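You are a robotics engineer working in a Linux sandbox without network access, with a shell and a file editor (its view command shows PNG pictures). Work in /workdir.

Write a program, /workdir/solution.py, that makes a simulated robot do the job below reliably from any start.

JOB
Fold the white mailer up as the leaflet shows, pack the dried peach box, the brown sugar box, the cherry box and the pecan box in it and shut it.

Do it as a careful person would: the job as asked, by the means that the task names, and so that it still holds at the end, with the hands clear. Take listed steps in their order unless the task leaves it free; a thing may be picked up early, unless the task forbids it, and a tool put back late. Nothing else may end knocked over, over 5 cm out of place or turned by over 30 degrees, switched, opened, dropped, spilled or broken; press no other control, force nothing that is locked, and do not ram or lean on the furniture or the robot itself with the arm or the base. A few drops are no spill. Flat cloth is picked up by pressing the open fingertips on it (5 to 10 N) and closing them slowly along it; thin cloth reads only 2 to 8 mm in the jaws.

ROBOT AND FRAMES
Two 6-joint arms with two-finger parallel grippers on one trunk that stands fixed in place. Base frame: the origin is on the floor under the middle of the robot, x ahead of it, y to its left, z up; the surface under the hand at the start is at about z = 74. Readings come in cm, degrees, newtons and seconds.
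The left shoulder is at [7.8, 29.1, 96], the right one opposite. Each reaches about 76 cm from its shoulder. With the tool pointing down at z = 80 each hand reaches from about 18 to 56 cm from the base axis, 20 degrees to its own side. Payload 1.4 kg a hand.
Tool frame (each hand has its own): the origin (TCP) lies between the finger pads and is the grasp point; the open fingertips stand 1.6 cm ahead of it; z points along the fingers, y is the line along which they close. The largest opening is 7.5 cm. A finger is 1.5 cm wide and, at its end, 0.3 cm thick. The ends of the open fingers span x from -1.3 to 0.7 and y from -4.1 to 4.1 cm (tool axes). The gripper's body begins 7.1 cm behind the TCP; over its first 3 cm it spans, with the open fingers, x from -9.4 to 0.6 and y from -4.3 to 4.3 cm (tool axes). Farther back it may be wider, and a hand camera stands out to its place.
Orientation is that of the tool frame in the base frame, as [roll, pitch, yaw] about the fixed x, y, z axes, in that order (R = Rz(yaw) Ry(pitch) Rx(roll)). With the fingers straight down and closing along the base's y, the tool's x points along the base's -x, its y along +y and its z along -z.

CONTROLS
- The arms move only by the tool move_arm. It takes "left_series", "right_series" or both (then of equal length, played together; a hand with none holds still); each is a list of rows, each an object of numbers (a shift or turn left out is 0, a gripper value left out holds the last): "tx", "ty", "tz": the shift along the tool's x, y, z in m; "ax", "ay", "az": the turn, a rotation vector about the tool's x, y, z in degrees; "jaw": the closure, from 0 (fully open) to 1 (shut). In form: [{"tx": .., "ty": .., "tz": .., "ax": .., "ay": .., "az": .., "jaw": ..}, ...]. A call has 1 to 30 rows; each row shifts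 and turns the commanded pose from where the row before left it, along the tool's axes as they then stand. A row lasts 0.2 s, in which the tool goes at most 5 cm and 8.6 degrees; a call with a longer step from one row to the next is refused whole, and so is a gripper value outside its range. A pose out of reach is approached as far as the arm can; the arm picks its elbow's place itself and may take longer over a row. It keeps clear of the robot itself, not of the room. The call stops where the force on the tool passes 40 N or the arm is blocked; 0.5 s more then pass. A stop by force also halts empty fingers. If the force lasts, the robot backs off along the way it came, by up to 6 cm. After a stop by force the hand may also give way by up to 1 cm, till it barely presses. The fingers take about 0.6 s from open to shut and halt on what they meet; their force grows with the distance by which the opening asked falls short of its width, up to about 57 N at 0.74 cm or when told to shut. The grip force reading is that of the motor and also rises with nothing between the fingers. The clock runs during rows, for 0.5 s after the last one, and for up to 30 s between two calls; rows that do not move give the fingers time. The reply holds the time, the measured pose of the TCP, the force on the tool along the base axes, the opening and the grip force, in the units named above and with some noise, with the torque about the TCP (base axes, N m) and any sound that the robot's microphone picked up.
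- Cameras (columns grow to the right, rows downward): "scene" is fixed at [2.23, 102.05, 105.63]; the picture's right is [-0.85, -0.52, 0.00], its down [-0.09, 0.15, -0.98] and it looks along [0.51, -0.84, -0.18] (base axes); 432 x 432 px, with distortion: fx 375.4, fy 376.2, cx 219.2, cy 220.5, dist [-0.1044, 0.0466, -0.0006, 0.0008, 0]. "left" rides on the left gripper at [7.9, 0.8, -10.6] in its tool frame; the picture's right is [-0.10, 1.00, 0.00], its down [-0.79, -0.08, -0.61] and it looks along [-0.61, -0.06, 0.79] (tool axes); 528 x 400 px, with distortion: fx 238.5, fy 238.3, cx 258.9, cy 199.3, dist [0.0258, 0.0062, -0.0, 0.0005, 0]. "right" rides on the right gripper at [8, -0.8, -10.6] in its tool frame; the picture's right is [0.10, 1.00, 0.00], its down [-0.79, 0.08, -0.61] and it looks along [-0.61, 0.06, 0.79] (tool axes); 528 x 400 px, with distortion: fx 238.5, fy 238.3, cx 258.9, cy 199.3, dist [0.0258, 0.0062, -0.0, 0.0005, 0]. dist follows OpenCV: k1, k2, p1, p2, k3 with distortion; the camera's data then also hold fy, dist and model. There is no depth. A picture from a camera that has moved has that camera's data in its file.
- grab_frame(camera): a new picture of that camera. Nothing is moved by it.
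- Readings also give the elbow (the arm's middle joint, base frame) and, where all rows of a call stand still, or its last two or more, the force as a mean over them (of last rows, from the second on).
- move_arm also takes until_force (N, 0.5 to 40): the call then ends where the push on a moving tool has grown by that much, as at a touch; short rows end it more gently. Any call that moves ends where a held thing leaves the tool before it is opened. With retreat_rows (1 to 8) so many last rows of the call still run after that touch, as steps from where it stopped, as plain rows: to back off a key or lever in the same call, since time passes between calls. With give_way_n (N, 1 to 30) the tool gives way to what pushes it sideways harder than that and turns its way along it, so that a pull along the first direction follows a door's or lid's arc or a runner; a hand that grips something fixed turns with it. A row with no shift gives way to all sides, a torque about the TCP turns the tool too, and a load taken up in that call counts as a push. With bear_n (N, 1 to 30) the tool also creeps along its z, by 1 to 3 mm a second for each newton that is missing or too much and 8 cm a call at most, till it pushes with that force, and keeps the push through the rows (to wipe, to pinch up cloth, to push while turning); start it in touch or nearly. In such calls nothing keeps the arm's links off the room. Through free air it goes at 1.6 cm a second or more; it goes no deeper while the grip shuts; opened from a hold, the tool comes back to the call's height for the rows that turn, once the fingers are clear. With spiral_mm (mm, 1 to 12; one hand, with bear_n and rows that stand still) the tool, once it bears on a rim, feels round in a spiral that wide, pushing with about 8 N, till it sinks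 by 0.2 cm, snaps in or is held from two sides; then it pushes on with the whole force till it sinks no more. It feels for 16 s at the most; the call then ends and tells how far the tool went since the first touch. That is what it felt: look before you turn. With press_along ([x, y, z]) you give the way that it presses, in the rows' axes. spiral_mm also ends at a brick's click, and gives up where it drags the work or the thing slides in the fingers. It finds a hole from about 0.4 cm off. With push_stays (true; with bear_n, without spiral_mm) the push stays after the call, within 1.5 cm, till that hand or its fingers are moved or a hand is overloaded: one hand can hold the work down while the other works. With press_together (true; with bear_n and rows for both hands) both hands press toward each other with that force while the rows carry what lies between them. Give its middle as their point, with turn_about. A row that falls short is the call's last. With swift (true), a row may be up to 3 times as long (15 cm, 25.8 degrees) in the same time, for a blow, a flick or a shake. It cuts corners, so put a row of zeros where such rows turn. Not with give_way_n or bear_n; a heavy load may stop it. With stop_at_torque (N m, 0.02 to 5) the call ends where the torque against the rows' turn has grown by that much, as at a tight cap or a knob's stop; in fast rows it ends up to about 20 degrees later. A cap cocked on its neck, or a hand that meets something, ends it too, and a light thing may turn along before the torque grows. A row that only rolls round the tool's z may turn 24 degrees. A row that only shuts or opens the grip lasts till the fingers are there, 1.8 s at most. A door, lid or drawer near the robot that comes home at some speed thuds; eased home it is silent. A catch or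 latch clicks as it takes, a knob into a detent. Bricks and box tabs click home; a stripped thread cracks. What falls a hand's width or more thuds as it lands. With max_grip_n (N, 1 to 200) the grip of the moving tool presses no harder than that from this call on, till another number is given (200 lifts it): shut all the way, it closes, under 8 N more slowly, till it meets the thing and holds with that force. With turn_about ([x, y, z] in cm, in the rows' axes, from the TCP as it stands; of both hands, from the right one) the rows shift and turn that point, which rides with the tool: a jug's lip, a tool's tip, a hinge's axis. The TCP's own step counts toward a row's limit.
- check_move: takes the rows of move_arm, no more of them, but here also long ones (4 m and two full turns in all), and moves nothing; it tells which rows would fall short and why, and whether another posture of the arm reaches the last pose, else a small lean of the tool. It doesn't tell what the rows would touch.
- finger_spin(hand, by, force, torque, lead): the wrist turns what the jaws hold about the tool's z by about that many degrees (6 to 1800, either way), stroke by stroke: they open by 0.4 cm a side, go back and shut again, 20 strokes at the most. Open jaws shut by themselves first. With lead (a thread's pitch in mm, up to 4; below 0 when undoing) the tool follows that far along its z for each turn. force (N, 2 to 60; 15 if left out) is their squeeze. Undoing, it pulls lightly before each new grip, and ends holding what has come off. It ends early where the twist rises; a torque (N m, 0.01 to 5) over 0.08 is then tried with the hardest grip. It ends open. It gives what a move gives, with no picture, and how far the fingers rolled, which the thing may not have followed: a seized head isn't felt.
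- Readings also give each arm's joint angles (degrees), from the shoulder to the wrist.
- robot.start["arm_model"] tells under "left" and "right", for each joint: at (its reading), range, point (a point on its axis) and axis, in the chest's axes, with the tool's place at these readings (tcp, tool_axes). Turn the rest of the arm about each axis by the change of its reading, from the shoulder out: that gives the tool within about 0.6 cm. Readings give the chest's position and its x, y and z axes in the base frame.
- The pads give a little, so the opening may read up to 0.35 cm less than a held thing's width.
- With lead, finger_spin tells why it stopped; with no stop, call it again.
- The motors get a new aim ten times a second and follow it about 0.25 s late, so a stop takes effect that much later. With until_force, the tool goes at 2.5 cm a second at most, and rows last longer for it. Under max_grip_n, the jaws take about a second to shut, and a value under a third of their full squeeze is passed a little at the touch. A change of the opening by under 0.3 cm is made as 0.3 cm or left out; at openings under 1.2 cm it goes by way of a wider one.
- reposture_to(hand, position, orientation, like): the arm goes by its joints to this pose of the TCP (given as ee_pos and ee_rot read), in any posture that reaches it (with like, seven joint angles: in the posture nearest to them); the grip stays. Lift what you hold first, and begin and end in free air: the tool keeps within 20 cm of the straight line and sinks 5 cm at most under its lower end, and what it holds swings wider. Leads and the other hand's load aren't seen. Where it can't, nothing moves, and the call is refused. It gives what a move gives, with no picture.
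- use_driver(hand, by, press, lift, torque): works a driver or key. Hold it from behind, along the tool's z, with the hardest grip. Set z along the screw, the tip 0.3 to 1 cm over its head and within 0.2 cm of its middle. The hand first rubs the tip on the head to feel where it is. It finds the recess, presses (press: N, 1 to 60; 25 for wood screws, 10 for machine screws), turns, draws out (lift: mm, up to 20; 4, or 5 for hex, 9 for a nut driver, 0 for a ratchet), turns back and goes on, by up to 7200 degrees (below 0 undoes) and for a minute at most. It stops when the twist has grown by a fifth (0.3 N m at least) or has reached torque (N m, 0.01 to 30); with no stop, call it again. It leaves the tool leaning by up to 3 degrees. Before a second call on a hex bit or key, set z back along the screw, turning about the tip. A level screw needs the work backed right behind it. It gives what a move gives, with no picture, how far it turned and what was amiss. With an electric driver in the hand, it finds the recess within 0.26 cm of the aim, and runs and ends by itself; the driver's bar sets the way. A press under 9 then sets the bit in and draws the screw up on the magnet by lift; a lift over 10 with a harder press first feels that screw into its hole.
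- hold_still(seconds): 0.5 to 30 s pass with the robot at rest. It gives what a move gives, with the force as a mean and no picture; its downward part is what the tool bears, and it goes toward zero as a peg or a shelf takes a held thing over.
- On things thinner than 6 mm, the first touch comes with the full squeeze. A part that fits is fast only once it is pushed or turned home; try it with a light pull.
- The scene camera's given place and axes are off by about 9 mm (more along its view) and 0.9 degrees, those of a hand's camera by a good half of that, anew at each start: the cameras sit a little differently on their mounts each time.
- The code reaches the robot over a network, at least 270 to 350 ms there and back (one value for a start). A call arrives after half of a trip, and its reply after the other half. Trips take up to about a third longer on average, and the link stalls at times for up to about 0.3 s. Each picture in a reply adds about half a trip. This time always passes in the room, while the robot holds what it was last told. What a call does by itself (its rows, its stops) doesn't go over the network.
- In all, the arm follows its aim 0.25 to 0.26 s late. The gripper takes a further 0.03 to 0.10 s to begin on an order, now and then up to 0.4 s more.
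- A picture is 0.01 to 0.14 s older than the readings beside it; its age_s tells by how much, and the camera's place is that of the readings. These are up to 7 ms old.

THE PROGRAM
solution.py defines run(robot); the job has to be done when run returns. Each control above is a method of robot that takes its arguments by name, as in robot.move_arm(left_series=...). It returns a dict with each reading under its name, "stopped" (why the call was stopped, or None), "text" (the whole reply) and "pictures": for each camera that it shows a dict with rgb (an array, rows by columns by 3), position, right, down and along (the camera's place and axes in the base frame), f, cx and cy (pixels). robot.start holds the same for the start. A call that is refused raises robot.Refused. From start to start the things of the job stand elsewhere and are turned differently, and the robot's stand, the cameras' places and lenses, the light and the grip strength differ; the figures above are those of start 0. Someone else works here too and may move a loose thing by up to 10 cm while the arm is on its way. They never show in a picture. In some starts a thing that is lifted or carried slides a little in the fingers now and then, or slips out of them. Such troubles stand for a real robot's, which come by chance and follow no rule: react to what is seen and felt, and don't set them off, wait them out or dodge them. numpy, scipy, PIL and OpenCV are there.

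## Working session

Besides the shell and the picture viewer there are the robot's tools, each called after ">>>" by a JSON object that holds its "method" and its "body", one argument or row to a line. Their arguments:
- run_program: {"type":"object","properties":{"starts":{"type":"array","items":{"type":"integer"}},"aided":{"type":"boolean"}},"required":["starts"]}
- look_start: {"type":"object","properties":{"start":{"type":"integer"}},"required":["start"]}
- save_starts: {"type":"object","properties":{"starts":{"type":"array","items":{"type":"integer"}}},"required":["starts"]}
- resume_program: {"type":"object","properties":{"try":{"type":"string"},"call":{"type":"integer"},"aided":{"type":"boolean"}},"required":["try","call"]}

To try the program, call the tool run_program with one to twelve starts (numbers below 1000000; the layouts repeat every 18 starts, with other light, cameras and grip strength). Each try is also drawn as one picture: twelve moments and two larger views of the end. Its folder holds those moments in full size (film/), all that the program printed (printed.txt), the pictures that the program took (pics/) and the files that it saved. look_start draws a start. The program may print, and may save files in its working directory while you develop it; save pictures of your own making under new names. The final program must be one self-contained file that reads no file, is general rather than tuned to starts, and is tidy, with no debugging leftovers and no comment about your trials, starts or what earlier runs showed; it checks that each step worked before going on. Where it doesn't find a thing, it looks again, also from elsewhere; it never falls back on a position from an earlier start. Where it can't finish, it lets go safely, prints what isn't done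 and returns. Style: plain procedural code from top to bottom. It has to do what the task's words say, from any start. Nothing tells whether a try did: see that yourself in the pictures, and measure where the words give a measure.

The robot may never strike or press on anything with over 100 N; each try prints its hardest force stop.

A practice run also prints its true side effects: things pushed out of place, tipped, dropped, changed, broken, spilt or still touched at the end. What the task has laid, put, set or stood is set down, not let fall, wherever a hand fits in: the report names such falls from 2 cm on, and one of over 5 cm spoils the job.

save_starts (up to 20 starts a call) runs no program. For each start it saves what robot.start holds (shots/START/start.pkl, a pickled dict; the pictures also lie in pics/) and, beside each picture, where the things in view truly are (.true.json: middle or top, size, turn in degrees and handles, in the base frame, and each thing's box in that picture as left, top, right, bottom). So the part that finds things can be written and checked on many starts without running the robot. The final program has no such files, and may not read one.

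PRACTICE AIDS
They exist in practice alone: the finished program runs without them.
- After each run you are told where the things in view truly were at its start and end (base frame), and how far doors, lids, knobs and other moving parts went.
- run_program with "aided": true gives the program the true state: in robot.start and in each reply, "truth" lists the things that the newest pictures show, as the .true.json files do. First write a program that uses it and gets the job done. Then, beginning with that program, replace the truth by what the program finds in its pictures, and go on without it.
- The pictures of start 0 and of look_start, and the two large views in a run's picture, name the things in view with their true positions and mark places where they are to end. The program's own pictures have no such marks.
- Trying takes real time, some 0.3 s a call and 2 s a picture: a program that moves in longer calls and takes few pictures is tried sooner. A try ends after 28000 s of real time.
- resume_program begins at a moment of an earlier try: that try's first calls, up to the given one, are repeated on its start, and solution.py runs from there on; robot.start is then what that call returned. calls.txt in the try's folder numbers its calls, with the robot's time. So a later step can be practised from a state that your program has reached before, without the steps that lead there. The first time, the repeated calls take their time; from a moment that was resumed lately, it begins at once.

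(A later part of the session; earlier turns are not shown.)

```bash
cd /workdir; cat src/a_base.py src/b_motion.py src/c_mailer.py
```

```text
"""Folds the white mailer, packs the four boxes in it and shuts it.

The arms are soft and their readings are off, so they are first calibrated on the flat blank. After that every
step is followed by a look with both hand cameras, and is repeated if the mailer is not as it should be.
Lengths are in cm, angles in degrees, forces in N and torques in N cm. A pose is a pair (position, rotation).
"""
import re
from types import SimpleNamespace

import cv2
import numpy as np
from scipy.ndimage import map_coordinates
from scipy.optimize import least_squares
from scipy.spatial.transform import Rotation

HANDS = ('left', 'right')
SIDE = {'left': 1, 'right': -1}
OTHER = {'left': 'right', 'right': 'left'}
TABLE = 74.0
UP = np.array([0, 0, 1.0])
DOWN = np.diag([-1.0, 1, -1])
TIP = np.array([0, 0, 1.6])
OPEN = 7.5
TRUNK = 15.0  # how far forward the robot's own trunk reaches


class Trouble(Exception):
    """A step did not go as planned and may be tried again."""


class Unfinished(Exception):
    """The job cannot be carried on."""


# ---------------------------------------------------------------- geometry

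def rot_x(angle):
    c, s = np.cos(np.radians(angle)), np.sin(np.radians(angle))
    return np.array([[1, 0, 0], [0, c, -s], [0, s, c]])


def rot_y(angle):
    c, s = np.cos(np.radians(angle)), np.sin(np.radians(angle))
    return np.array([[c, 0, s], [0, 1, 0], [-s, 0, c]])


def rot_z(angle):
    c, s = np.cos(np.radians(angle)), np.sin(np.radians(angle))
    return np.array([[c, -s, 0], [s, c, 0], [0, 0, 1]])


def sin(angle):
    return np.sin(np.radians(angle))


def cos(angle):
    return np.cos(np.radians(angle))


def norm(vectors):
    return np.linalg.norm(vectors, axis=-1)


def turned(vector):
    return cv2.Rodrigues(np.radians(np.array(vector, float)))[0]


def turn_vector(rotation):
    return Rotation.from_matrix(rotation).as_rotvec(degrees=True)


def mirror(hand):
    """Motions are written for the left hand; this reflects them for the right one."""
    return np.diag([1.0, SIDE[hand], 1])


def steps_needed(start, end, shift, turn):
    angle = norm(turn_vector(start[1].T @ end[1]))
    return int(max(1, np.ceil(norm(end[0] - start[0]) / shift), np.ceil(angle / turn)))


def between(start, end, count):
    """Evenly spaced poses after start, up to end."""
    turn = turn_vector(start[1].T @ end[1])
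    return [(start[0] + (end[0] - start[0]) * t, start[1] @ turned(turn * t)) for t in np.arange(1, count + 1) / count]


def through(keys, count):
    """Interpolates a list of key values, with count steps from each to the next."""
    return [step for a, b in zip(keys, keys[1:]) for step in np.linspace(a, b, count + 1)[1:]]


# ---------------------------------------------------------------- the arms

UPPER_ARM, FOREARM, ELBOW_BEND, WRIST, HAND, CRANK = 26.4, 25.224, 13.76, 7.39, 16.64, 4.40
LIMITS = np.array([[-148, 173], [-88, 118], [18, 175], [-88, 88], [12, 168], [-118, 118]], float)
STIFFNESS = np.array([80, 80, 80, 10, 10, 10.0])  # of the joints, N m per radian
FRICTION = np.array([.32, 1.15, .87, .82, .8, .75])  # of the joints, as an angle

# What the readings miss, and its spread: joint offsets (6), sag under load (4), play (6),
# shift and turn of the arm's base (3, 3), shift and turn of the hand's camera (3, 3).
USUAL_ERRORS = np.r_[0, 0, 0, 1, 0, 0, .05, .05, .5, .6, [-.08] * 6, [0] * 12]
ERROR_SPREAD = np.r_[.6, .6, .6, 1.5, 1.5, 2.5, .06, .12, .3, .3, [.05] * 6,
                     .6, .4, .6, .4, .7, .1, .4, .4, .5, .4, .4, .4]


def shoulder(hand):
    return np.array([6, 30 * SIDE[hand], 96.0])


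def skeleton(hand, joints):
    """The tool's pose, with a point on each joint's axis and that axis."""
    side, base = SIDE[hand], shoulder(hand)
    plane = rot_z(-side * joints[0])
    upper = base + plane @ [2, 0, 0]
    elbow = upper + plane @ rot_y(joints[1]) @ [0, 0, UPPER_ARM]
    wrist = elbow + plane @ rot_y(joints[1] + joints[2] - ELBOW_BEND) @ [0, 0, FOREARM]
    pitched = plane @ rot_y(joints[1] + joints[2] + joints[3])
    knuckle = wrist + pitched @ [0, 0, WRIST]
    tool = pitched @ rot_x(-side * (joints[4] - 90)) @ rot_z(-side * joints[5])
    points = np.array([base, upper, elbow, wrist, knuckle, knuckle])
    axes = np.array([-side * UP, plane[:, 1], plane[:, 1], plane[:, 1], -side * pitched[:, 0], -side * tool[:, 2]])
    return knuckle + tool @ [CRANK, 0, HAND], tool, points, axes


def forward(hand, joints):
    return skeleton(hand, joints)[:2]


def inverse(hand, pose):
    """Joint angles for a pose. Beyond the arm's reach, the elbow's angle falls below its limit."""
    side = SIDE[hand]
    knuckle = pose[0] - pose[1] @ [CRANK, 0, HAND] - shoulder(hand)
    heading = np.degrees(np.arctan2(knuckle[1], knuckle[0]))
    tool = rot_z(-heading) @ pose[1]
    pitch = np.degrees(np.arctan2(tool[0, 2], tool[2, 2])) % 360
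    rest = rot_y(-pitch) @ tool
    roll, spin = np.degrees(np.arctan2([-rest[1, 2], -rest[0, 1]], [rest[2, 2], rest[0, 0]]))
    out, up = norm(knuckle[:2]) - 2 - WRIST * sin(pitch), knuckle[2] - WRIST * cos(pitch)
    stretch = (out ** 2 + up ** 2 - UPPER_ARM ** 2 - FOREARM ** 2) / (2 * UPPER_ARM * FOREARM)
    bend = np.degrees(np.arccos(np.clip(stretch, -1, 1)))
    lean = np.degrees(np.arctan2(out, up) - np.arctan2(FOREARM * sin(bend), UPPER_ARM + FOREARM * cos(bend)))
    elbow = bend + ELBOW_BEND - 30 * max(stretch - 1, 0)
    return np.array([-side * heading, lean, elbow, pitch - lean - elbow, 90 - side * roll, -side * spin])


def margin(hand, pose):
    """How far the joints stay from their limits at a pose."""
    joints = inverse(hand, pose)
    return min((joints - LIMITS[:, 0]).min(), (LIMITS[:, 1] - joints).min())


def weight_torques(hand, joints):
    _, tool, points, axes = skeleton(hand, joints)
    masses = np.array([0, 1.47, .98, .47, .4, .6])[:, None]
    centres = np.array([points[0], *(points[1:4] + points[2:5]) / 2, *(points[4] + np.outer([3, 8], tool[:, 2]))])
    levers = np.cumsum((masses * centres)[::-1], 0)[::-1] - np.cumsum(masses[::-1], 0)[::-1] * points
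    return .0981 * (levers[:, 0] * axes[:, 1] - levers[:, 1] * axes[:, 0])


def push_torques(hand, joints, push):
    """Joint torques for a force and a torque (six numbers) at the fingertips."""
    position, tool, points, axes = skeleton(hand, joints)
    return (np.cross(axes, position + tool @ TIP - points) @ push[:3] + axes @ push[3:]) / 100


def true_pose(hand, joints, sense, errors, torques):
    """Where the tool really is, for joint readings and the sense in which each joint last moved."""
    position, tool = forward(hand, joints + errors[:6] + np.r_[0, errors[6:10], 0] * torques + errors[10:16] * sense)
    tilt = turned(errors[19:22])
    return shoulder(hand) + tilt @ (position - shoulder(hand)) + errors[16:19], tilt @ tool


def true_camera(tool, mount, errors):
    return tool[0] + tool[1] @ (mount[0] + errors[22:25]), tool[1] @ turned(errors[25:28]) @ mount[1]


# ---------------------------------------------------------------- moving

LINK = SimpleNamespace(robot=None, reply=None, heard='', adrift=False)
ARM = {hand: SimpleNamespace() for hand in HANDS}


def read_pose(hand):
    angles = LINK.reply[hand + '_ee_rot']
    return np.array(LINK.reply[hand + '_ee_pos'], float), Rotation.from_euler('xyz', angles, degrees=True).as_matrix()


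def opening(hand):
    return LINK.reply[hand + '_width']


def camera_pose(picture):
    left, _, right = np.linalg.svd(np.array([picture['right'], picture['down'], picture['along']]).T)
    return np.array(picture['position'], float), left @ right


def connect(robot):
    LINK.robot, LINK.reply, LINK.heard, LINK.adrift = robot, robot.start, '', False
    for hand, arm in ARM.items():
        tool, camera = read_pose(hand), camera_pose(robot.start['pictures'][hand])
        arm.mount = tool[1].T @ (camera[0] - tool[0]), tool[1].T @ camera[1]
        arm.errors = USUAL_ERRORS
        arm.white = -.27  # the tint of white card in this hand's camera
        arm.width = opening(hand)
        adopt_reading(hand)


def adopt_reading(hand):
    """Takes the pose that is read as the commanded one, as the robot does after a stop."""
    arm = ARM[hand]
    arm.command = read_pose(hand)
    arm.aim, arm.sense, arm.push = inverse(hand, arm.command), np.zeros(6), np.zeros(6)
    arm.pose = loaded_pose(hand, arm.aim, arm.push)


def loaded_pose(hand, joints, push):
    arm = ARM[hand]
    joints = joints - np.r_[.05, arm.errors[6:10], .6] * push_torques(hand, joints, push)
    return true_pose(hand, joints, arm.sense, arm.errors, weight_torques(hand, joints))


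def lag(hand, joints):
    """By how much friction keeps each joint short of its command. The shoulder's grows with its load."""
    sense, load = ARM[hand].sense, weight_torques(hand, joints)[1] - 6.3
    return FRICTION * sense + np.eye(6)[1] * (load * (.13 * sense[1] - .08) - .15)


def felt_force(hand):
    """The force with which the fingertips push, from how far the joints trail their commands."""
    arm, joints = ARM[hand], inverse(hand, read_pose(hand))
    trailing = inverse(hand, arm.command) - joints - lag(hand, joints)
    give = np.degrees([push_torques(hand, joints, unit) / STIFFNESS for unit in np.eye(6)[:3]])
    return np.linalg.lstsq((give / FRICTION).T, trailing / FRICTION, rcond=None)[0]


def present_pose(hand):
    push = np.r_[felt_force(hand), 0, 0, 0] * ARM[hand].push.any()
    return loaded_pose(hand, inverse(hand, read_pose(hand)), push)


def command_for(hand, pose, push):
    """The command that brings the tool to a pose while it pushes, allowing for sag, softness and friction."""
    arm, wanted = ARM[hand], np.clip(inverse(hand, pose), *LIMITS.T)
    joints = wanted - arm.errors[:6]
    for _ in range(3):
        joints = joints + np.clip(wanted - inverse(hand, loaded_pose(hand, joints, push)), -8, 8)
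    aim = joints + np.degrees(push_torques(hand, joints, push) / STIFFNESS)
    arm.sense = np.clip(arm.sense + (aim - arm.aim) / .1, -1, 1)
    arm.aim, arm.pose, arm.push = aim, pose, push
    dev_joints(hand, joints, pose)  #D
    return forward(hand, np.clip(aim + lag(hand, joints), LIMITS[:, 0] + .5, LIMITS[:, 1] - .5))


def way(pose=None, width=None, push=None, pace=2.5, rows=None):
    """A waypoint. What is left out stays as it is; pace is the distance per row."""
    return SimpleNamespace(pose=pose, width=width, push=push, pace=pace, rows=rows)


def row(start, end, width=None):
    values = [*start[1].T @ (end[0] - start[0]) / 100, *turn_vector(start[1].T @ end[1])]
    if width is not None:
        values.append(np.clip(1 - width / OPEN, 0, 1))
    return dict(zip(('tx', 'ty', 'tz', 'ax', 'ay', 'az', 'jaw'), map(float, values)))


def call_move(**arguments):
    """Calls move_arm and returns why it ended early, or an empty text."""
    LINK.reply = LINK.robot.move_arm(**arguments)
    lines = LINK.reply['text'].splitlines()
    LINK.heard += ' '.join(line for line in lines if 'heard' in line)
    reason = LINK.reply['stopped'] or ' '.join(line for line in lines if 'out of reach' in line)
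    if reason:
        note('STOP ' + reason[:170])  #D
        LINK.adrift = True
        for hand in HANDS:
            adopt_reading(hand)
    return reason


def play(tracks, **options):
    """Plays lists of (command, width) for one or both hands together."""
    length = max(map(len, tracks.values()))
    coarse = {hand: [(ARM[hand].command, 0)] + track + track[-1:] * length for hand, track in tracks.items()}
    fine = {hand: [] for hand in tracks}
    for i in range(length):
        count = max(steps_needed(track[i][0], track[i + 1][0], 4.8, 8.4) for track in coarse.values())
        for hand, track in coarse.items():
            fine[hand] += [(pose, track[i + 1][1]) for pose in between(track[i][0], track[i + 1][0], count)]
    while any(fine.values()):
        series = {}
        for hand, track in fine.items():
            starts = [ARM[hand].command] + [pose for pose, _ in track[:30]]
            series[hand + '_series'] = [row(start, *step) for start, step in zip(starts, track[:30])]
            ARM[hand].command = starts[-1]
        planned = {hand: dict(vars(ARM[hand])) for hand in HANDS}
        reason = call_move(**series, **options)
        if not reason:
            fine = {hand: track[30:] for hand, track in fine.items()}
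        elif 'left the tool' in reason:
            # Card that gives way between closing jaws ends the call too. Grips are checked by their width.
            done = int(re.search(r'row (\d+)', reason + ' row 30')[1]) - 1
            for hand in HANDS:
                vars(ARM[hand]).update(planned[hand], command=read_pose(hand))
                fine[hand] = fine.get(hand, [])[done:] or [(planned[hand]['command'], ARM[hand].width)]
            return play(fine, **options)
        else:
            raise Trouble(reason)


def move(plans, **options):
    """Moves each hand in plans through its list of waypoints."""
    tracks = {hand: [] for hand in plans}
    for hand, ways in plans.items():
        arm = ARM[hand]
        for goal in ways:
            end = goal.pose or arm.pose
            count = goal.rows or steps_needed(arm.pose, end, goal.pace, 5)
            pushes = through([arm.push, arm.push if goal.push is None else goal.push], count)
            arm.width = arm.width if goal.width is None else goal.width
            for pose, push in zip(between(arm.pose, end, count), pushes):
                tracks[hand].append((command_for(hand, pose, push), arm.width))
    dev_tracks(tracks)  #D
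    play(tracks, **options)


def go(hand, *ways, **options):
    move({hand: ways}, **options)


def swing(hand, goal):
    """Waypoints that lead to a goal by turning each joint evenly; for long ways through free air."""
    ends = [inverse(hand, ARM[hand].pose), inverse(hand, goal.pose)]
    count = max(steps_needed(ARM[hand].pose, goal.pose, 3, 7), int(abs(ends[1] - ends[0]).max() / 7))
    poses = [forward(hand, joints) for joints in through(ends, count)[:-1]] + [goal.pose]
    return [way(pose, goal.width, np.zeros(6), rows=1 if i < count - 1 else 2) for i, pose in enumerate(poses)]


def rise(hand, height):
    position, rotation = ARM[hand].pose
    return way((position + height * UP, rotation))


def back_off(hand, distance):
    position, rotation = ARM[hand].pose
    return way((position - distance * rotation[:, 2], rotation))


def let_go(hand, width):
    """Takes the strain out of the arm, so that it does not jump, and then opens the jaws."""
    arm, here = ARM[hand], read_pose(hand)
    poses = [arm.command] + between(arm.command, here, min(steps_needed(arm.command, here, 1, 2), 28)) + [here]
    rows = [row(a, b) for a, b in zip(poses, poses[1:])] + [row(here, here, width)]
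    reason = call_move(**{hand + '_series': rows})
    adopt_reading(hand)
    arm.width = width
    if reason:
        go(hand, way(rows=3))
    else:
        arm.command = here


def wait(seconds):
    LINK.reply = LINK.robot.hold_still(seconds=seconds)


def regain_commands():
    """After a stop the robot's commanded poses are known only roughly; this sets them outright."""
    for hand in HANDS if LINK.adrift else ():
        position, rotation = ARM[hand].command
        angles = Rotation.from_matrix(rotation).as_euler('xyz', degrees=True)
        LINK.reply = LINK.robot.reposture_to(hand=hand, position=position.tolist(), orientation=angles.tolist())
    LINK.adrift = False


# ---------------------------------------------------------------- the mailer
# Its frame lies in the middle of its floor, on the table, with x toward the lid and y to the left.

HALF = .14  # half the card's thickness
DEPTH, WIDTH, HEIGHT, LID, FLAP = 6.15, 9.83, 7.3, 12.0, 6.67  # depth and width count from the middle


def panel_table():
    """For each panel: the panel that it hangs on, a point and the axis of its crease, and its outline when flat."""
    def both_sides(points):
        return points + [(x, -y) for x, y in points[::-1]]

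    def both_ends(points):
        return points + [(-x, y) for x, y in points[::-1]]

    notch = [(-12.7, -.7), (-12.43, 0), (-12.7, .7)]
    flap = [(25.45, 8.27), (29.82, 8.27), (30.97, 7.96), (31.81, 7.12), (32.12, 5.97)]
    table = {'floor': (None, (0, 0), (1, 0), both_sides([(-6.15, 9.83), (6.15, 9.83)])),
             'front': ('floor', (-6.15, 0), (0, 1), both_sides([(-13.43, 1), (-13.43, 9.5), (-6.15, 9.5)]) + notch),
             'back': ('floor', (6.15, 0), (0, -1), both_sides([(6.15, 9.5), (13.45, 9.5)])),
             'lid': ('back', (13.45, 0), (0, -1), both_sides([(13.45, 8.8), (25.45, 8.8)])),
             'flap': ('lid', (25.45, 0), (0, -1), both_sides(flap))}
    ear = [(6.4, 9.5), (6.4, 14.85), (6.8, 15.22), (11.65, 15.22), (13.03, 12.75), (13.2, 9.5)]
    inner = [(5.87, 17.82), (5.6, 24.88), (4.3, 24.88), (4.2, 25.2), (2.2, 25.2), (2.1, 24.88)]
    wing = [(13.75, 8.66), (13.85, 9.8), (14.25, 10.9), (15, 12), (16, 13.05), (17.2, 14.1), (18.7, 15.11),
            (22.5, 15.11), (24.75, 8.66)]
    for side, sign in SIDE.items():
        for name, parent, outline in (('front ear', 'front', [(-x, y) for x, y in ear]),
                                      ('back ear', 'back', ear),
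                                      ('outer', 'floor', both_ends([(6.29, 9.83), (6.29, 17.13)])),
                                      ('top', side + ' outer', both_ends([(6.1, 17.13), (5.87, 17.82)])),
                                      ('inner', side + ' top', both_ends(inner)),
                                      ('wing', 'lid', wing)):
            outline = [(x, sign * y) for x, y in outline]
            table[f'{side} {name}'] = (parent, outline[0], (sign, 0), outline)
    return table


PANELS = panel_table()
MAILER = dict.fromkeys(['x', 'y', 'yaw', *PANELS], 0.0)  # where it lies, and the angle of each crease


def frame(state):
    return np.array([state['x'], state['y'], TABLE]), rot_z(state['yaw'])


def panel_poses(state):
    """Shifts and rotations that take each panel from the flat blank to where it is."""
    origin, rotation = frame(state)
    poses = {None: (origin + HALF * UP, rotation)}
    for name, (parent, crease, axis, _) in PANELS.items():
        fold = rot_x(axis[0] * state[name]) if axis[0] else rot_y(axis[1] * state[name])
        crease = np.array([*crease, 0.0])
        shift, rotation = poses[parent]
        poses[name] = shift + rotation @ (crease - fold @ crease), rotation @ fold
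    return np.array([poses[name][0] for name in PANELS]), np.array([poses[name][1] for name in PANELS])


def base_push(hand, push):
    """Turns a force, or a force and a torque, from the mailer's frame into the robot's."""
    push, axes = np.r_[push, np.zeros(6)], frame(MAILER)[1] @ mirror(hand)
    return np.r_[axes @ push[:3], SIDE[hand] * axes @ push[3:6]]


def at(hand, point, attitude, tip=TIP, push=None, **more):
    """A waypoint that puts a point of the fingers (tip) on a point in the mailer's frame.

    The attitude is the hand's turn from pointing straight down. All is written for the left hand.
    """
    origin, axes = frame(MAILER)
    axes = axes @ mirror(hand)
    rotation = axes @ attitude @ DOWN @ mirror(hand)
    position = origin + axes @ point - rotation @ mirror(hand) @ tip
    return way((position, rotation), push=None if push is None else base_push(hand, push), **more)


def press(hand, push, rows=3):
    return way(push=base_push(hand, push), rows=rows)


def where(hand, tip=TIP):
    """Where a point of the fingers is now, in the terms of at()."""
    origin, axes = frame(MAILER)
    position, rotation = present_pose(hand)
    return mirror(hand) @ axes.T @ (position + rotation @ mirror(hand) @ tip - origin)


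def leaning(pitch=0, roll=0, spin=0):
    """An attitude: the hand spun about itself, then leant out to its own side (roll) and toward the robot (pitch)."""
    return rot_y(-pitch) @ rot_x(-roll) @ rot_z(spin)


def over_table(hand, x, y, z, pitch, roll, spin, **more):
    """A waypoint in the robot's frame, written for the left hand, with z counted from the table."""
    rotation = mirror(hand) @ leaning(pitch, roll, spin) @ DOWN @ mirror(hand)
    return way((mirror(hand) @ [x, y, TABLE + z], rotation), **more)
```

```bash
cd /workdir; cat src/g_look.py src/h_walls.py src/k_job.py src/dev.py
```

```text
# ---------------------------------------------------------------- looking at the mailer

LOOK_POSES = [((-5, 16, 21), leaning(5, 0, -35)), ((0, 14, 21), leaning(0, 20, -90))]


def withdraw():
    """Lifts both hands clear of the mailer, and out to their own sides."""
    plans = {}
    for hand in HANDS:
        position, rotation = ARM[hand].pose
        above = np.array([*position[:2], max(position[2], TABLE + 17)])
        aside = SIDE[hand] * max(15 - SIDE[hand] * (position[1] - MAILER['y']), 0)
        plans[hand] = [press(hand, 0, 1), way((above, rotation)), way((above + [0, aside, 0], rotation))]
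    move(plans, max_grip_n=200)


def look(**expected):
    withdraw()
    views = []
    for pose in LOOK_POSES:
        move({hand: swing(hand, at(hand, *pose, width=0)) + [way(rows=1)] for hand in HANDS})
        views += [photograph(hand) for hand in HANDS]
    dev_look(expected)  #D


# ---------------------------------------------------------------- folding the walls

FLAT_PLACE, WORK_PLACE = (26, 0, 0), (40, 0, 0)


def mailer_place():
    return np.array([MAILER['x'], MAILER['y'], MAILER['yaw']])


def assume_place(place):
    MAILER.update(zip(('x', 'y', 'yaw'), place))


def drag_blank():
    """Draws the flat blank to where both hands reach it best, with a fingertip in the corner behind each side panel."""
    def finger(hand, gap, height, **more):
        return at(hand, [6.8 + gap, 15.5 + gap, height], leaning(spin=-30 - SIDE[hand] * MAILER['yaw']), **more)

    move({hand: swing(hand, finger(hand, 1.2, 10, width=0)) for hand in HANDS})
    move({hand: [finger(hand, 1.2, 1.3), finger(hand, 1.2, 0, rows=3), press(hand, -4 * UP),
                 finger(hand, 0, 0, push=[-1, -1, -4], rows=4)] for hand in HANDS})
    assume_place(FLAT_PLACE)
    plans = {}
    for hand in HANDS:
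        shift = finger(hand, 0, 0).pose[0] - ARM[hand].pose[0]
        pull = mirror(hand) @ shift * 2 / max(norm(shift), 2) + [0, -1, -4]
        plans[hand] = [finger(hand, 0, 0, push=pull, rows=16), press(hand, [0, -1, -2])]
    move(plans)
    move({hand: [finger(hand, .5, 0, push=0, rows=2)] for hand in HANDS})
    look()


def hold_down(hand, point, attitude, push, width=0):
    """Presses the fingertips on card that lies on the table."""
    def finger(height, **more):
        return at(hand, [*point, height], attitude, **more)

    go(hand, finger(max(where(hand)[2] - 8, 2), width=width), finger(2.5, pace=2), finger(1.3), finger(.3, rows=3),
       press(hand, -3 * UP), press(hand, push, 5))
    require(where(hand)[2] < 1.3, 'a finger has landed on something')


def lift_off(hand, height):
    go(hand, press(hand, 0), rise(hand, height))


def pry(hand, edge, radius, angle, force):
    """Raises a flat side panel by a pad's friction on its edge. Returns whether the panel is felt at the end."""
    def pad(point, **more):
        return at(hand, point, rot_x(-8) @ leaning(13), tip, **more)

    edge, inward, tip, holder = np.array([*edge, 0]), np.array([0, -1, 0]), (.5, 3, 1.6), OTHER[hand]
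    start, crease, holding = edge - 1.2 * inward, edge + radius * inward, ARM[holder].push
    go(hand, pad(start + 4 * UP, width=6), pad(start + UP, rows=3), pad(start, rows=3), press(hand, -3 * UP),
       pad(edge, push=3 * inward - 3 * UP, rows=3))
    move({hand: [press(hand, force * inward - 3 * UP, 5)],
          holder: [way(push=holding - base_push(hand, inward * (force - 5)), rows=5)]})
    note('load ' + fmt(where(hand, tip)))  #D
    go(hand, *[pad(crease - radius * rot_x(a) @ inward, rows=1,
                   push=rot_x(a) @ (np.interp(a, (20, 45), (force, 4.5)) * inward + np.interp(a, (0, 10), (-2, 1.8)) * UP))
               for a in np.r_[0:16:1.6, np.linspace(16, angle, 8)]])
    end, resisted = where(hand, tip), norm(felt_force(hand)) > 2.3
    note('pried ' + fmt(end) + fmt(felt_force(hand)))  #D
    move({hand: [pad(end, push=0, rows=3), pad(edge - 1.5 * inward + (end[2] + 2) * UP)], holder: [way(push=holding, rows=3)]})
    return resisted


def on_wing(back, lid, wing, slant=12, along=7.0, out=3.2, front=0, tilt=0):
    """The point and attitude of a grip on the lid's wing.

    The floor may be raised about the front wall's crease (front), and the whole blank about its near edge (tilt).
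    """
    turn = tilt + front + np.array([0, back, back + lid])
    point = [-DEPTH - HEIGHT, 0, HALF] + rot_y(-tilt) @ [HEIGHT, 0, 0]
    for angle, reach in zip(turn, ([2 * DEPTH, 0, 0], [HEIGHT, 0, 0], [along, 8.66, 0])):
        point = point + rot_y(-angle) @ reach
    axes = rot_y(-turn[2]) @ rot_x(wing)
    return point + axes @ [0, out, 0], axes @ rot_z(-slant) @ rot_x(-90)


def raise_back_wall():
    """Uses the lid's wing as a handle: first to start the front wall's crease, then to fold the back wall."""
    hand, holder = 'left', 'right'

    def wing(*angles, push=0, rows=1, **raised):
        return at(hand, *on_wing(*angles, **raised), push=push, rows=rows)

    hold_down(holder, (18, 2), rot_x(-30) @ leaning(10), -16 * UP)
    point, attitude = on_wing(0, 0, 40)
    for force in (7, 9):
        go(hand, *swing(hand, at(hand, [20, 15, 8], leaning(13, 8))))
        if pry(hand, (20.3, 15.1), 6.45, 45, force):
            break
    go(hand, at(hand, point + [0, 5, 4], attitude, width=5), at(hand, point + [0, 4, .6], attitude),
       at(hand, point + [0, 0, .6], attitude, rows=4), at(hand, point, attitude, width=0, rows=5))
    note('grip', hand)  #D
    require(opening(hand) > .08, "the lid's wing is not in the hand")

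    pin = leaning(0, 30, -90)
    lift_off(holder, 6)
    go(holder, at(holder, [-3, 8, 11], pin))
    go(hand, *[wing(0, 0, 40, tilt=tilt) for tilt in range(2, 15, 2)])
    ways = []
    for *place, tilt in np.linspace([*mailer_place(), 14], [*WORK_PLACE, 32], 14):
        assume_place(place)
        ways.append(wing(0, 0, 40, tilt=tilt))
    go(hand, *ways)
    go(holder, at(holder, [-9.3, 0, 6], pin))
    move({holder: [at(holder, [-9.3, 0, 2.8], pin, rows=3), at(holder, [-9, 0, .3], pin, push=-5 * UP, rows=6),
                   press(holder, -14 * UP, 5)],
          hand: [way(rows=3), wing(0, 0, 40, front=38, rows=6)]})
    go(hand, *[wing(3, 0, 40, front=a, push=rot_y(-a) @ UP) for a in range(40, 77, 4)])
    go(hand, *[wing(0, 0, 40, front=a) for a in range(72, 31, -5)])

    pin = leaning(15, 30, -90)
    lift_off(holder, 6)
    go(holder, at(holder, [-4, 0, 5], pin), at(holder, [-3, 0, 2.8], pin, rows=3))
    move({holder: [at(holder, [-3, 0, .3], pin, push=-7 * UP, rows=8), press(holder, [2.5, 0, -17], 5)],
          hand: [wing(*key, front=front) for *key, front in through([(0, 0, 40, 32), (48, 4, 34, 0)], 10)]})
    note('floor', hand, holder)  #D
    # The angles of back wall, lid and wing, the forward and upward push, and the torque.
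    keys = [(48, 4, 34, 0, 0, 0), (62, -6, 28, -4, 1.5, 40), (85, -24, 22, -5.5, -3, 45), (105, -40, 20, -6, -6, 40),
            (120, -53, 20, -5, -8, 28), (135, -66, 20, -3.5, -10, 14), (150, -79, 20, -2, -13, 0),
            (166, -93, 20, -1, -17, -10), (125, -62, 22, 0, -2, 0), (96, -52, 25, 0, 0, 0)]
    for start, end in zip(keys, keys[1:]):
        go(hand, *[wing(*key[:3], push=[key[3], 0, key[4], 0, key[5], 0]) for key in through([start, end], 5)])
        if end == max(keys):
            note('over', hand)  #D
            wait(20)
    let_go(hand, 4)
    go(hand, at(hand, *on_wing(96, -52, 25, out=9)))
    go(hand, at(hand, [2, 22, 14], leaning(0, 40, -40)))
    lift_off(holder, 3)
    look()


def raise_front_wall():
    """Pushes the front wall far over, so that it springs back to upright."""
    hand, holder, tip = 'left', 'right', (.3, .25, 1.6)

    def against(angle, force, radius=5.6, rows=1):
        return at(hand, [-DEPTH, 5, HALF] + rot_y(angle) @ [-radius, 0, -HALF], leaning(np.clip(110 - angle, 0, 18), 40, -90),
                  tip, push=rot_y(angle) @ UP * force, rows=rows)

    go(hand, at(hand, [-13, 10, 11], leaning(0, 30, -90), width=0))
    hold_down(holder, (2.2, 4.5), leaning(2, 42, -90), [-1.5, 0, -15])
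    go(hand, against(25, 0, 8.5, None), against(20, 0, 7), against(30, 1, 6.3), *[against(a, 3) for a in range(40, 136, 8)],
       *[against(a, (a - 120) / 3.3) for a in range(138, 167, 4)], way(rows=2))
    note('over', hand)  #D
    wait(1.5)
    go(hand, against(158, 8), against(152, 4), against(145, 2), *[against(a, 0) for a in range(135, 70, -8)],
       at(hand, [-10, 8, 11], leaning(0, 30, -90), tip))
    lift_off(holder, 3)
    look()


def steady(holder, width):
    """Holds the mailer while the other hand works on its own side: by the floor, or by the wall if that is locked."""
    if holder in LOCKED:
        def clamp(height, **more):
            return at(holder, [-1.5, 9.45, height], leaning(32), (.5, 0, 1.6), **more)

        go(holder, *swing(holder, clamp(13, width=3.5)), clamp(4, pace=1.5), way(width=0, rows=5), press(holder, [0, 1, -11]))
        note('clamp', holder)  #D
        require(.6 < opening(holder) < 1.3, 'the side wall is not in the hand')
    else:
        hold_down(holder, (0, 4), leaning(0, 25, -90), [0, -1.5, -16], width)


def fold_ear(hand, wall):
    """Sweeps an ear inward with one finger, and pinches it against its wall so that it springs back to square."""
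    sign, attitude = 1 if wall == 'front' else -1, leaning(0, 44, 84)

    def behind(angle, force):
        normal = np.array([sign * cos(angle), -sin(angle), 0])
        point = np.array([sign * (4.3 * sin(angle) - DEPTH), 9.5 + 4.3 * cos(angle), 3]) - .3 * normal
        width = max(0, sign * point[0] + DEPTH + np.interp(angle, (90, 125), (1.8, .3)))
        return at(hand, point, attitude, (0, -sign * (width / 2 + .1), 1.6), push=force * normal * [angle < 90, 1, 0],
                  width=width, rows=1)

    def outside(x, y, z, width, rows):
        return at(hand, [-sign * x, y, z], attitude, (0, sign * width / 2, 1.6), width=width, rows=rows)

    go(hand, at(hand, [-12.3 * sign, 21, 6], attitude, width=0), at(hand, [-12.3 * sign, 16, 3.5], attitude),
       at(hand, [-11.7 * sign, 12.5, 3.5], attitude, rows=3))
    go(hand, *[behind(angle, np.interp(angle, (-30, 0), (0, 2))) for angle in range(-45, 126, 10)])
    go(hand, behind(135, 1), behind(145, 1), behind(155, 0), behind(166, 0), way(rows=3), max_grip_n=9)
    note('pinch', hand)  #D
    if wall == 'front':
        go(hand, *[outside(6.09, 6.7, 3, width, 1) for width in (2.4, 3.2, 4, 4)], max_grip_n=200)
        go(hand, outside(6.1, 7.5, 5, 4, 3), outside(5.9, 9, 10, 4, 5))
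    else:
        wait(3)
        go(hand, *[outside(6.09, 6.7, 3, width, 1) for width in (2.4, 3.4, 4.4, 5.4, 6.4, 7.4, 7.4)], max_grip_n=200)
        go(hand, outside(6.5, 7, 3, 7.4, 3))
        go(hand, outside(6.5, 14, 4, 7.4, 8), outside(6.5, 21, 6, 7.4, 3))


def fold_ears(hand):
    go(hand, *swing(hand, at(hand, [-6, 22, 13], leaning(0, 30, 30))))
    steady(OTHER[hand], OPEN)
    for wall, pitch in (('back', -4), ('front', 4)):
        if OTHER[hand] not in LOCKED:
            # The back of a finger braces the wall; if that tipped inward, the ear would jam on the side panel.
            go(OTHER[hand], at(OTHER[hand], [0, 4, .55], leaning(pitch, 25, -90), rows=3))
            note('brace', OTHER[hand])  #D
        fold_ear(hand, wall)
    if OTHER[hand] in LOCKED:
        let_go(OTHER[hand], 3.5)
    look()


def roll_side_wall(hand):
    """Raises an outer wall, rolls the inner wall over the ears and presses its tabs home."""
    holder, attitude = OTHER[hand], leaning(15)

    def under(outer, bend, radius, roll, inward, down, width):
        point = ([-.8, WIDTH, HALF] + rot_x(outer) @ [0, HEIGHT, 0] + rot_x(outer + bend / 2) @ [0, .69, 0]
                 + rot_x(outer + bend) @ [0, radius, -HALF])
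        return at(hand, point, rot_x(-roll) @ attitude, (.5, -width / 2 - .2, 1.6), push=[0, -inward, -down], width=width, rows=1)

    def astride(bend, top, radius, lean, down, torque, squeeze):
        point = [-.8, 9.75, 7.44] + rot_x(90 + top) @ [0, .69, 0] + rot_x(90 + bend) @ [0, radius, -HALF]
        across = rot_x(lean)[:, 1]
        width = (9.89 - point[1]) / across[1] if lean <= 0 else ([0, 9.89, 7.5] - point) @ across
        return at(hand, point + across * width / 2, rot_x(lean) @ attitude, (.5, 0, 1.6), push=[0, -3, -down, torque],
                  width=width - squeeze, rows=1)

    def clamp(lean, down, torque):
        return at(hand, [-.8, 9.43 + 2.2 * sin(lean), 2.9], rot_x(lean) @ attitude, (.5, 0, 1.6), push=[0, -3, -down, torque],
                  width=0, rows=4)

    go(hand, *swing(hand, at(hand, [0, 24, 12], attitude, width=0)))
    steady(holder, 5.2)
    require(any(pry(hand, (0, 24.88), 8.7, 48, force) for force in (6.5, 8.5)), 'the side panel does not come up')
    go(hand, *[at(hand, point, rot_x(-40) @ attitude, (.5, -.25, 1.6), width=0, rows=rows)
               for point, rows in (([0, 27.5, 7], 5), ([0, 27, 2], 3), ([0, 26, .4], 3), ([0, 22.8, .4], 4))])
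    note('under', hand)  #D
    keys = [(0, 0, 5.5, 40, 0, 0, 0), (14, 45, 5.2, 40, 1, -1, 0), (45, 48, 4.8, 35, 1.5, 0, 0),
            (75, 52, 4.6, 22, 1.5, 1, OPEN), (86, 75, 4.6, 30, 1.5, 2, OPEN), (88, 92, 4.6, 38, 1.5, 3, OPEN)]
    for pair in zip(keys, keys[1:]):
        go(hand, *[under(*key) for key in through(pair, 6)])
    note('up', hand)  #D
    if holder not in LOCKED:
        lift_off(holder, 2)
        hold_down(holder, (0, 8), leaning(0, 35, -90), [0, -1.5, -12], 5.2)
    keys = [(97, 78, 4.6, -38, 3, 0, 0), (122, 98, 4.4, -26, 3, 0, 0), (140, 100, 4.6, -8, 5, 0, 0), (150, 100, 5, 16, 6, 0, 0),
            (163, 100, 5, 18, 3, 10, 0), (172, 80, 5, 18, 3, 50, .2), (180, 70, 5, 18, 3, 50, .3)]
    LINK.heard = ''
    for pair in zip(keys, keys[1:]):
        go(hand, *[astride(*key) for key in through(pair, 6)])
        pair[1][0] in (163, 180) and note(f'roll{pair[1][0]}', hand)  #D
    go(hand, clamp(10, 3, 50), clamp(0, 3, 20), max_grip_n=15)
    go(hand, clamp(5, 8, 80), clamp(12, 8, 80))
    note('click', hand)  #D
    go(hand, clamp(0, 10, 0))
    if 'click' in LINK.heard:
        LOCKED.add(hand)
    let_go(hand, 4)
    if holder in LOCKED:
        let_go(holder, 3.5)
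    look()


LOCKED = set()


# ---------------------------------------------------------------- the job

def free_hands():
    for hand in HANDS:
        let_go(hand, min(opening(hand) + 2.5, OPEN) if opening(hand) > .08 else 0)
        go(hand, back_off(hand, 2))
    withdraw()
    regain_commands()


def achieve(goal, is_done, step, *arguments, tries=3):
    """Repeats a step until what is seen shows that it has worked."""
    for _ in range(tries):
        if is_done(*arguments):
            return
        try:
            step(*arguments)
        except (Trouble, LINK.robot.Refused) as trouble:
            print(f'While trying to {goal}: {trouble}')
            note(f'TROUBLE {trouble}'[:70] + ' ' + '>'.join(f'{x.name}:{x.lineno}' for x in traceback.extract_tb(trouble.__traceback__)[1:4]))  #D
            free_hands()
            look()
    if not is_done(*arguments):
        raise Unfinished(goal)


def blank_in_place():
    return (abs(mailer_place() - FLAT_PLACE) < [2, 2.5, 5]).all()


def wall_is_up(wall):
    return 80 < MAILER[wall] < 96


def ears_are_in(hand):
    return all(65 < MAILER[f'{hand} {wall} ear'] < 112 for wall in ('front', 'back'))


def fold_mailer():
    achieve('draw the blank close', blank_in_place, drag_blank)
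    achieve('raise the back wall', lambda: wall_is_up('back'), raise_back_wall, tries=1)
    achieve('raise the front wall', lambda: wall_is_up('front'), raise_front_wall, tries=1)
    for hand in HANDS:
        achieve(f'fold the {hand} ears in', ears_are_in, fold_ears, hand, tries=1)
        achieve(f'lock the {hand} wall', lambda hand: hand in LOCKED, roll_side_wall, hand, tries=1)




# ================= development only
import pickle, copy, traceback, time
np.set_printoptions(precision=2, suppress=True, linewidth=200)
DEV = SimpleNamespace(out=[], views=[], snaps={}, calls=0, truth={}, shown={}, dry=False, q={}, log=[])
SHORT = {'front': 'F', 'back': 'B', 'lid': 'L', 'flap': 'T'}; LONG = {'front wall': 'front', 'back wall': 'back', 'lid': 'lid', 'tuck flap': 'flap'}
for s_ in HANDS:
    for n_, m_, a_ in (('front ear', 'front ear', 'fe'), ('back ear', 'back ear', 'be'), ('outer wall', 'outer', 'O'), ('wall top', 'top', 't'), ('inner wall', 'inner', 'I'), ('lid wing', 'wing', 'W')):
        SHORT[f'{s_} {m_}'] = s_[0] + a_; LONG[f'{s_} {n_}'] = f'{s_} {m_}'
def take_truth(r):
    t = r.get('truth') or []; t = t if isinstance(t, list) else t['things']; T = {x['name'].replace('white mailer ', ''): x for x in t}; out = {}
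    for n, x in T.items():
        if n in LONG: out[LONG[n]] = x['now']
        if n.endswith(' box'): out[n] = (*x['centre'], x['yaw'], x['tilt'])
    for n, off, turn in (('left outer wall', (0, 9.83, 0), 0), ('right outer wall', (0, -9.83, 0), 180), ('front wall', (-6.15, 0, 0), -90), ('back wall', (6.15, 0, 0), 90)):
        if n in T:
            y = (np.degrees(np.arctan2(T[n]['axis'][1], T[n]['axis'][0])) + turn + 180) % 360 - 180; c = T[n]['pivot'] - rot_z(y) @ off; out.update(x=c[0], y=c[1], yaw=y, z=c[2])
    if 'white mailer' in T: m = T['white mailer']; out.update(x=m['centre'][0], y=m['centre'][1], z=m['centre'][2]); out.setdefault('yaw', m['yaw'] + 90)
    DEV.fresh = out; DEV.truth.update(out)
class Spy:
    def __init__(s, robot): s.robot = robot; s.start = robot.start; s.Refused = robot.Refused; take_truth(robot.start)
    def __getattr__(s, n):
        def f(**k):
            r = getattr(s.robot, n)(**k); DEV.calls += 1; take_truth(r); DEV.heard = getattr(DEV, 'heard', '') + ' '.join(l for l in r.get('text', '').splitlines() if 'heard' in l)
            DEV.log.append((DEV.calls, n, {a: b for a, b in r.items() if a not in ('pictures', 'truth')}, dict(DEV.fresh), {h: dict(vars(ARM[h])) for h in HANDS}, state())); return r
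        return f
def fmt(v, d=1): return '(' + ' '.join(f'{x:.{d}f}' for x in v) + ')'
def note(s, *hs):
    T = DEV.truth; M = frame(MAILER)[1]
    for n, a in SHORT.items():
        if abs(T.get(n, 0) - DEV.shown.get(n, 0)) > (.9 if len(a) == 1 else 2.5): s += f' {a}={T[n]:.0f}'; DEV.shown[n] = T[n]
    if 'x' in T:
        m = np.array([T['x'], T['y'], T['z'] - 74.1, T['yaw'] / 5])
        if abs(m - DEV.shown.get('m', 0)).max() > .25: s += ' M' + fmt(m * [1, 1, 1, 5]); DEV.shown['m'] = m
    for h in hs: s += f" {h[0]}{fmt(where(h))} e{fmt(mirror(h) @ M.T @ (present_pose(h)[0] - ARM[h].pose[0]))} F{fmt(mirror(h) @ M.T @ felt_force(h), 0)}" + (f' w{opening(h)}' if opening(h) > .05 else '')
    DEV.out.append(f"{DEV.calls} {s} {getattr(DEV, 'heard', '')}"); DEV.heard = ''
def state(): return copy.deepcopy({k: globals()[k] for k in ('MAILER', 'PLACES', 'PACKED', 'LOCKED') if k in globals()})
def snap(name): DEV.snaps[DEV.calls] = copy.deepcopy(({h: vars(ARM[h]) for h in HANDS}, state())); note('== ' + name)
def dev_view(hand, picture, readings):
    DEV.views.append(dict(call=DEV.calls, hand=hand, picture=picture, readings=readings, truth=dict(DEV.truth), fresh=dict(DEV.fresh), mailer=dict(MAILER)))
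def dev_joints(hand, joints, pose): DEV.q[hand] = joints; DEV.dry and DEV.dry.joints(hand, joints, pose)
def dev_tracks(tracks): DEV.dry and DEV.dry.tracks(tracks)
def restore(robot, run, call):
    import glob
    L = pickle.load(open(glob.glob(f'/workdir/runs/{run}*/log.pkl')[0], 'rb')); DEV.log = [e for e in L['log'] if e[0] <= call]
    arm, more = L['snaps'].get(call) or (*DEV.log[-1][4:], {})[:2]
    for h in HANDS: vars(ARM[h]).update(arm[h]); DEV.q[h] = inverse(h, ARM[h].command)
    LINK.robot = robot; LINK.reply = [e[2] for e in DEV.log if 'left_ee_pos' in e[2]][-1]; DEV.calls = call
    for e in DEV.log: DEV.truth.update(e[3])
    globals().update(more)
real_run = globals().get('run')
def run(robot):
    t0 = time.time(), time.process_time()
    try: (globals().get('main') or real_run)(Spy(robot))
    except Exception as e:
        DEV.out.append(f'EXC {DEV.calls} {repr(e)[:200]} ' + '>'.join(f'{x.name}:{x.lineno}' for x in traceback.extract_tb(e.__traceback__)[1:]))
    DEV.out.append(f'END real {time.time() - t0[0]:.0f} cpu {time.process_time() - t0[1]:.0f}')
    if DEV.dry: return
    pickle.dump(dict(views=DEV.views, snaps=DEV.snaps, log=DEV.log, arm={h: vars(ARM[h]) for h in HANDS}), open('log.pkl', 'wb')); open('o.txt', 'w').write('\n'.join(DEV.out) + '\n')
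def dev_look(expected):
    if DEV.dry: return
    if not hasattr(DEV, 'gauge'):
        e = [e for e in DEV.log if e[5]['MAILER']['x']][0]; t = {}; [t.update(x[3]) for x in DEV.log if x[0] <= e[0]]; DEV.gauge = {k: e[5]['MAILER'][k] - t[k] for k in ('x', 'y', 'yaw')}
    DEV.views[-1]['look'] = dict(expected=expected, gauge=DEV.gauge, where=traceback.extract_stack()[-3].name)
    MAILER.update({k: v + DEV.gauge.get(k, 0) for k, v in DEV.truth.items() if k in MAILER}); snap(DEV.views[-1]['look']['where'])
```

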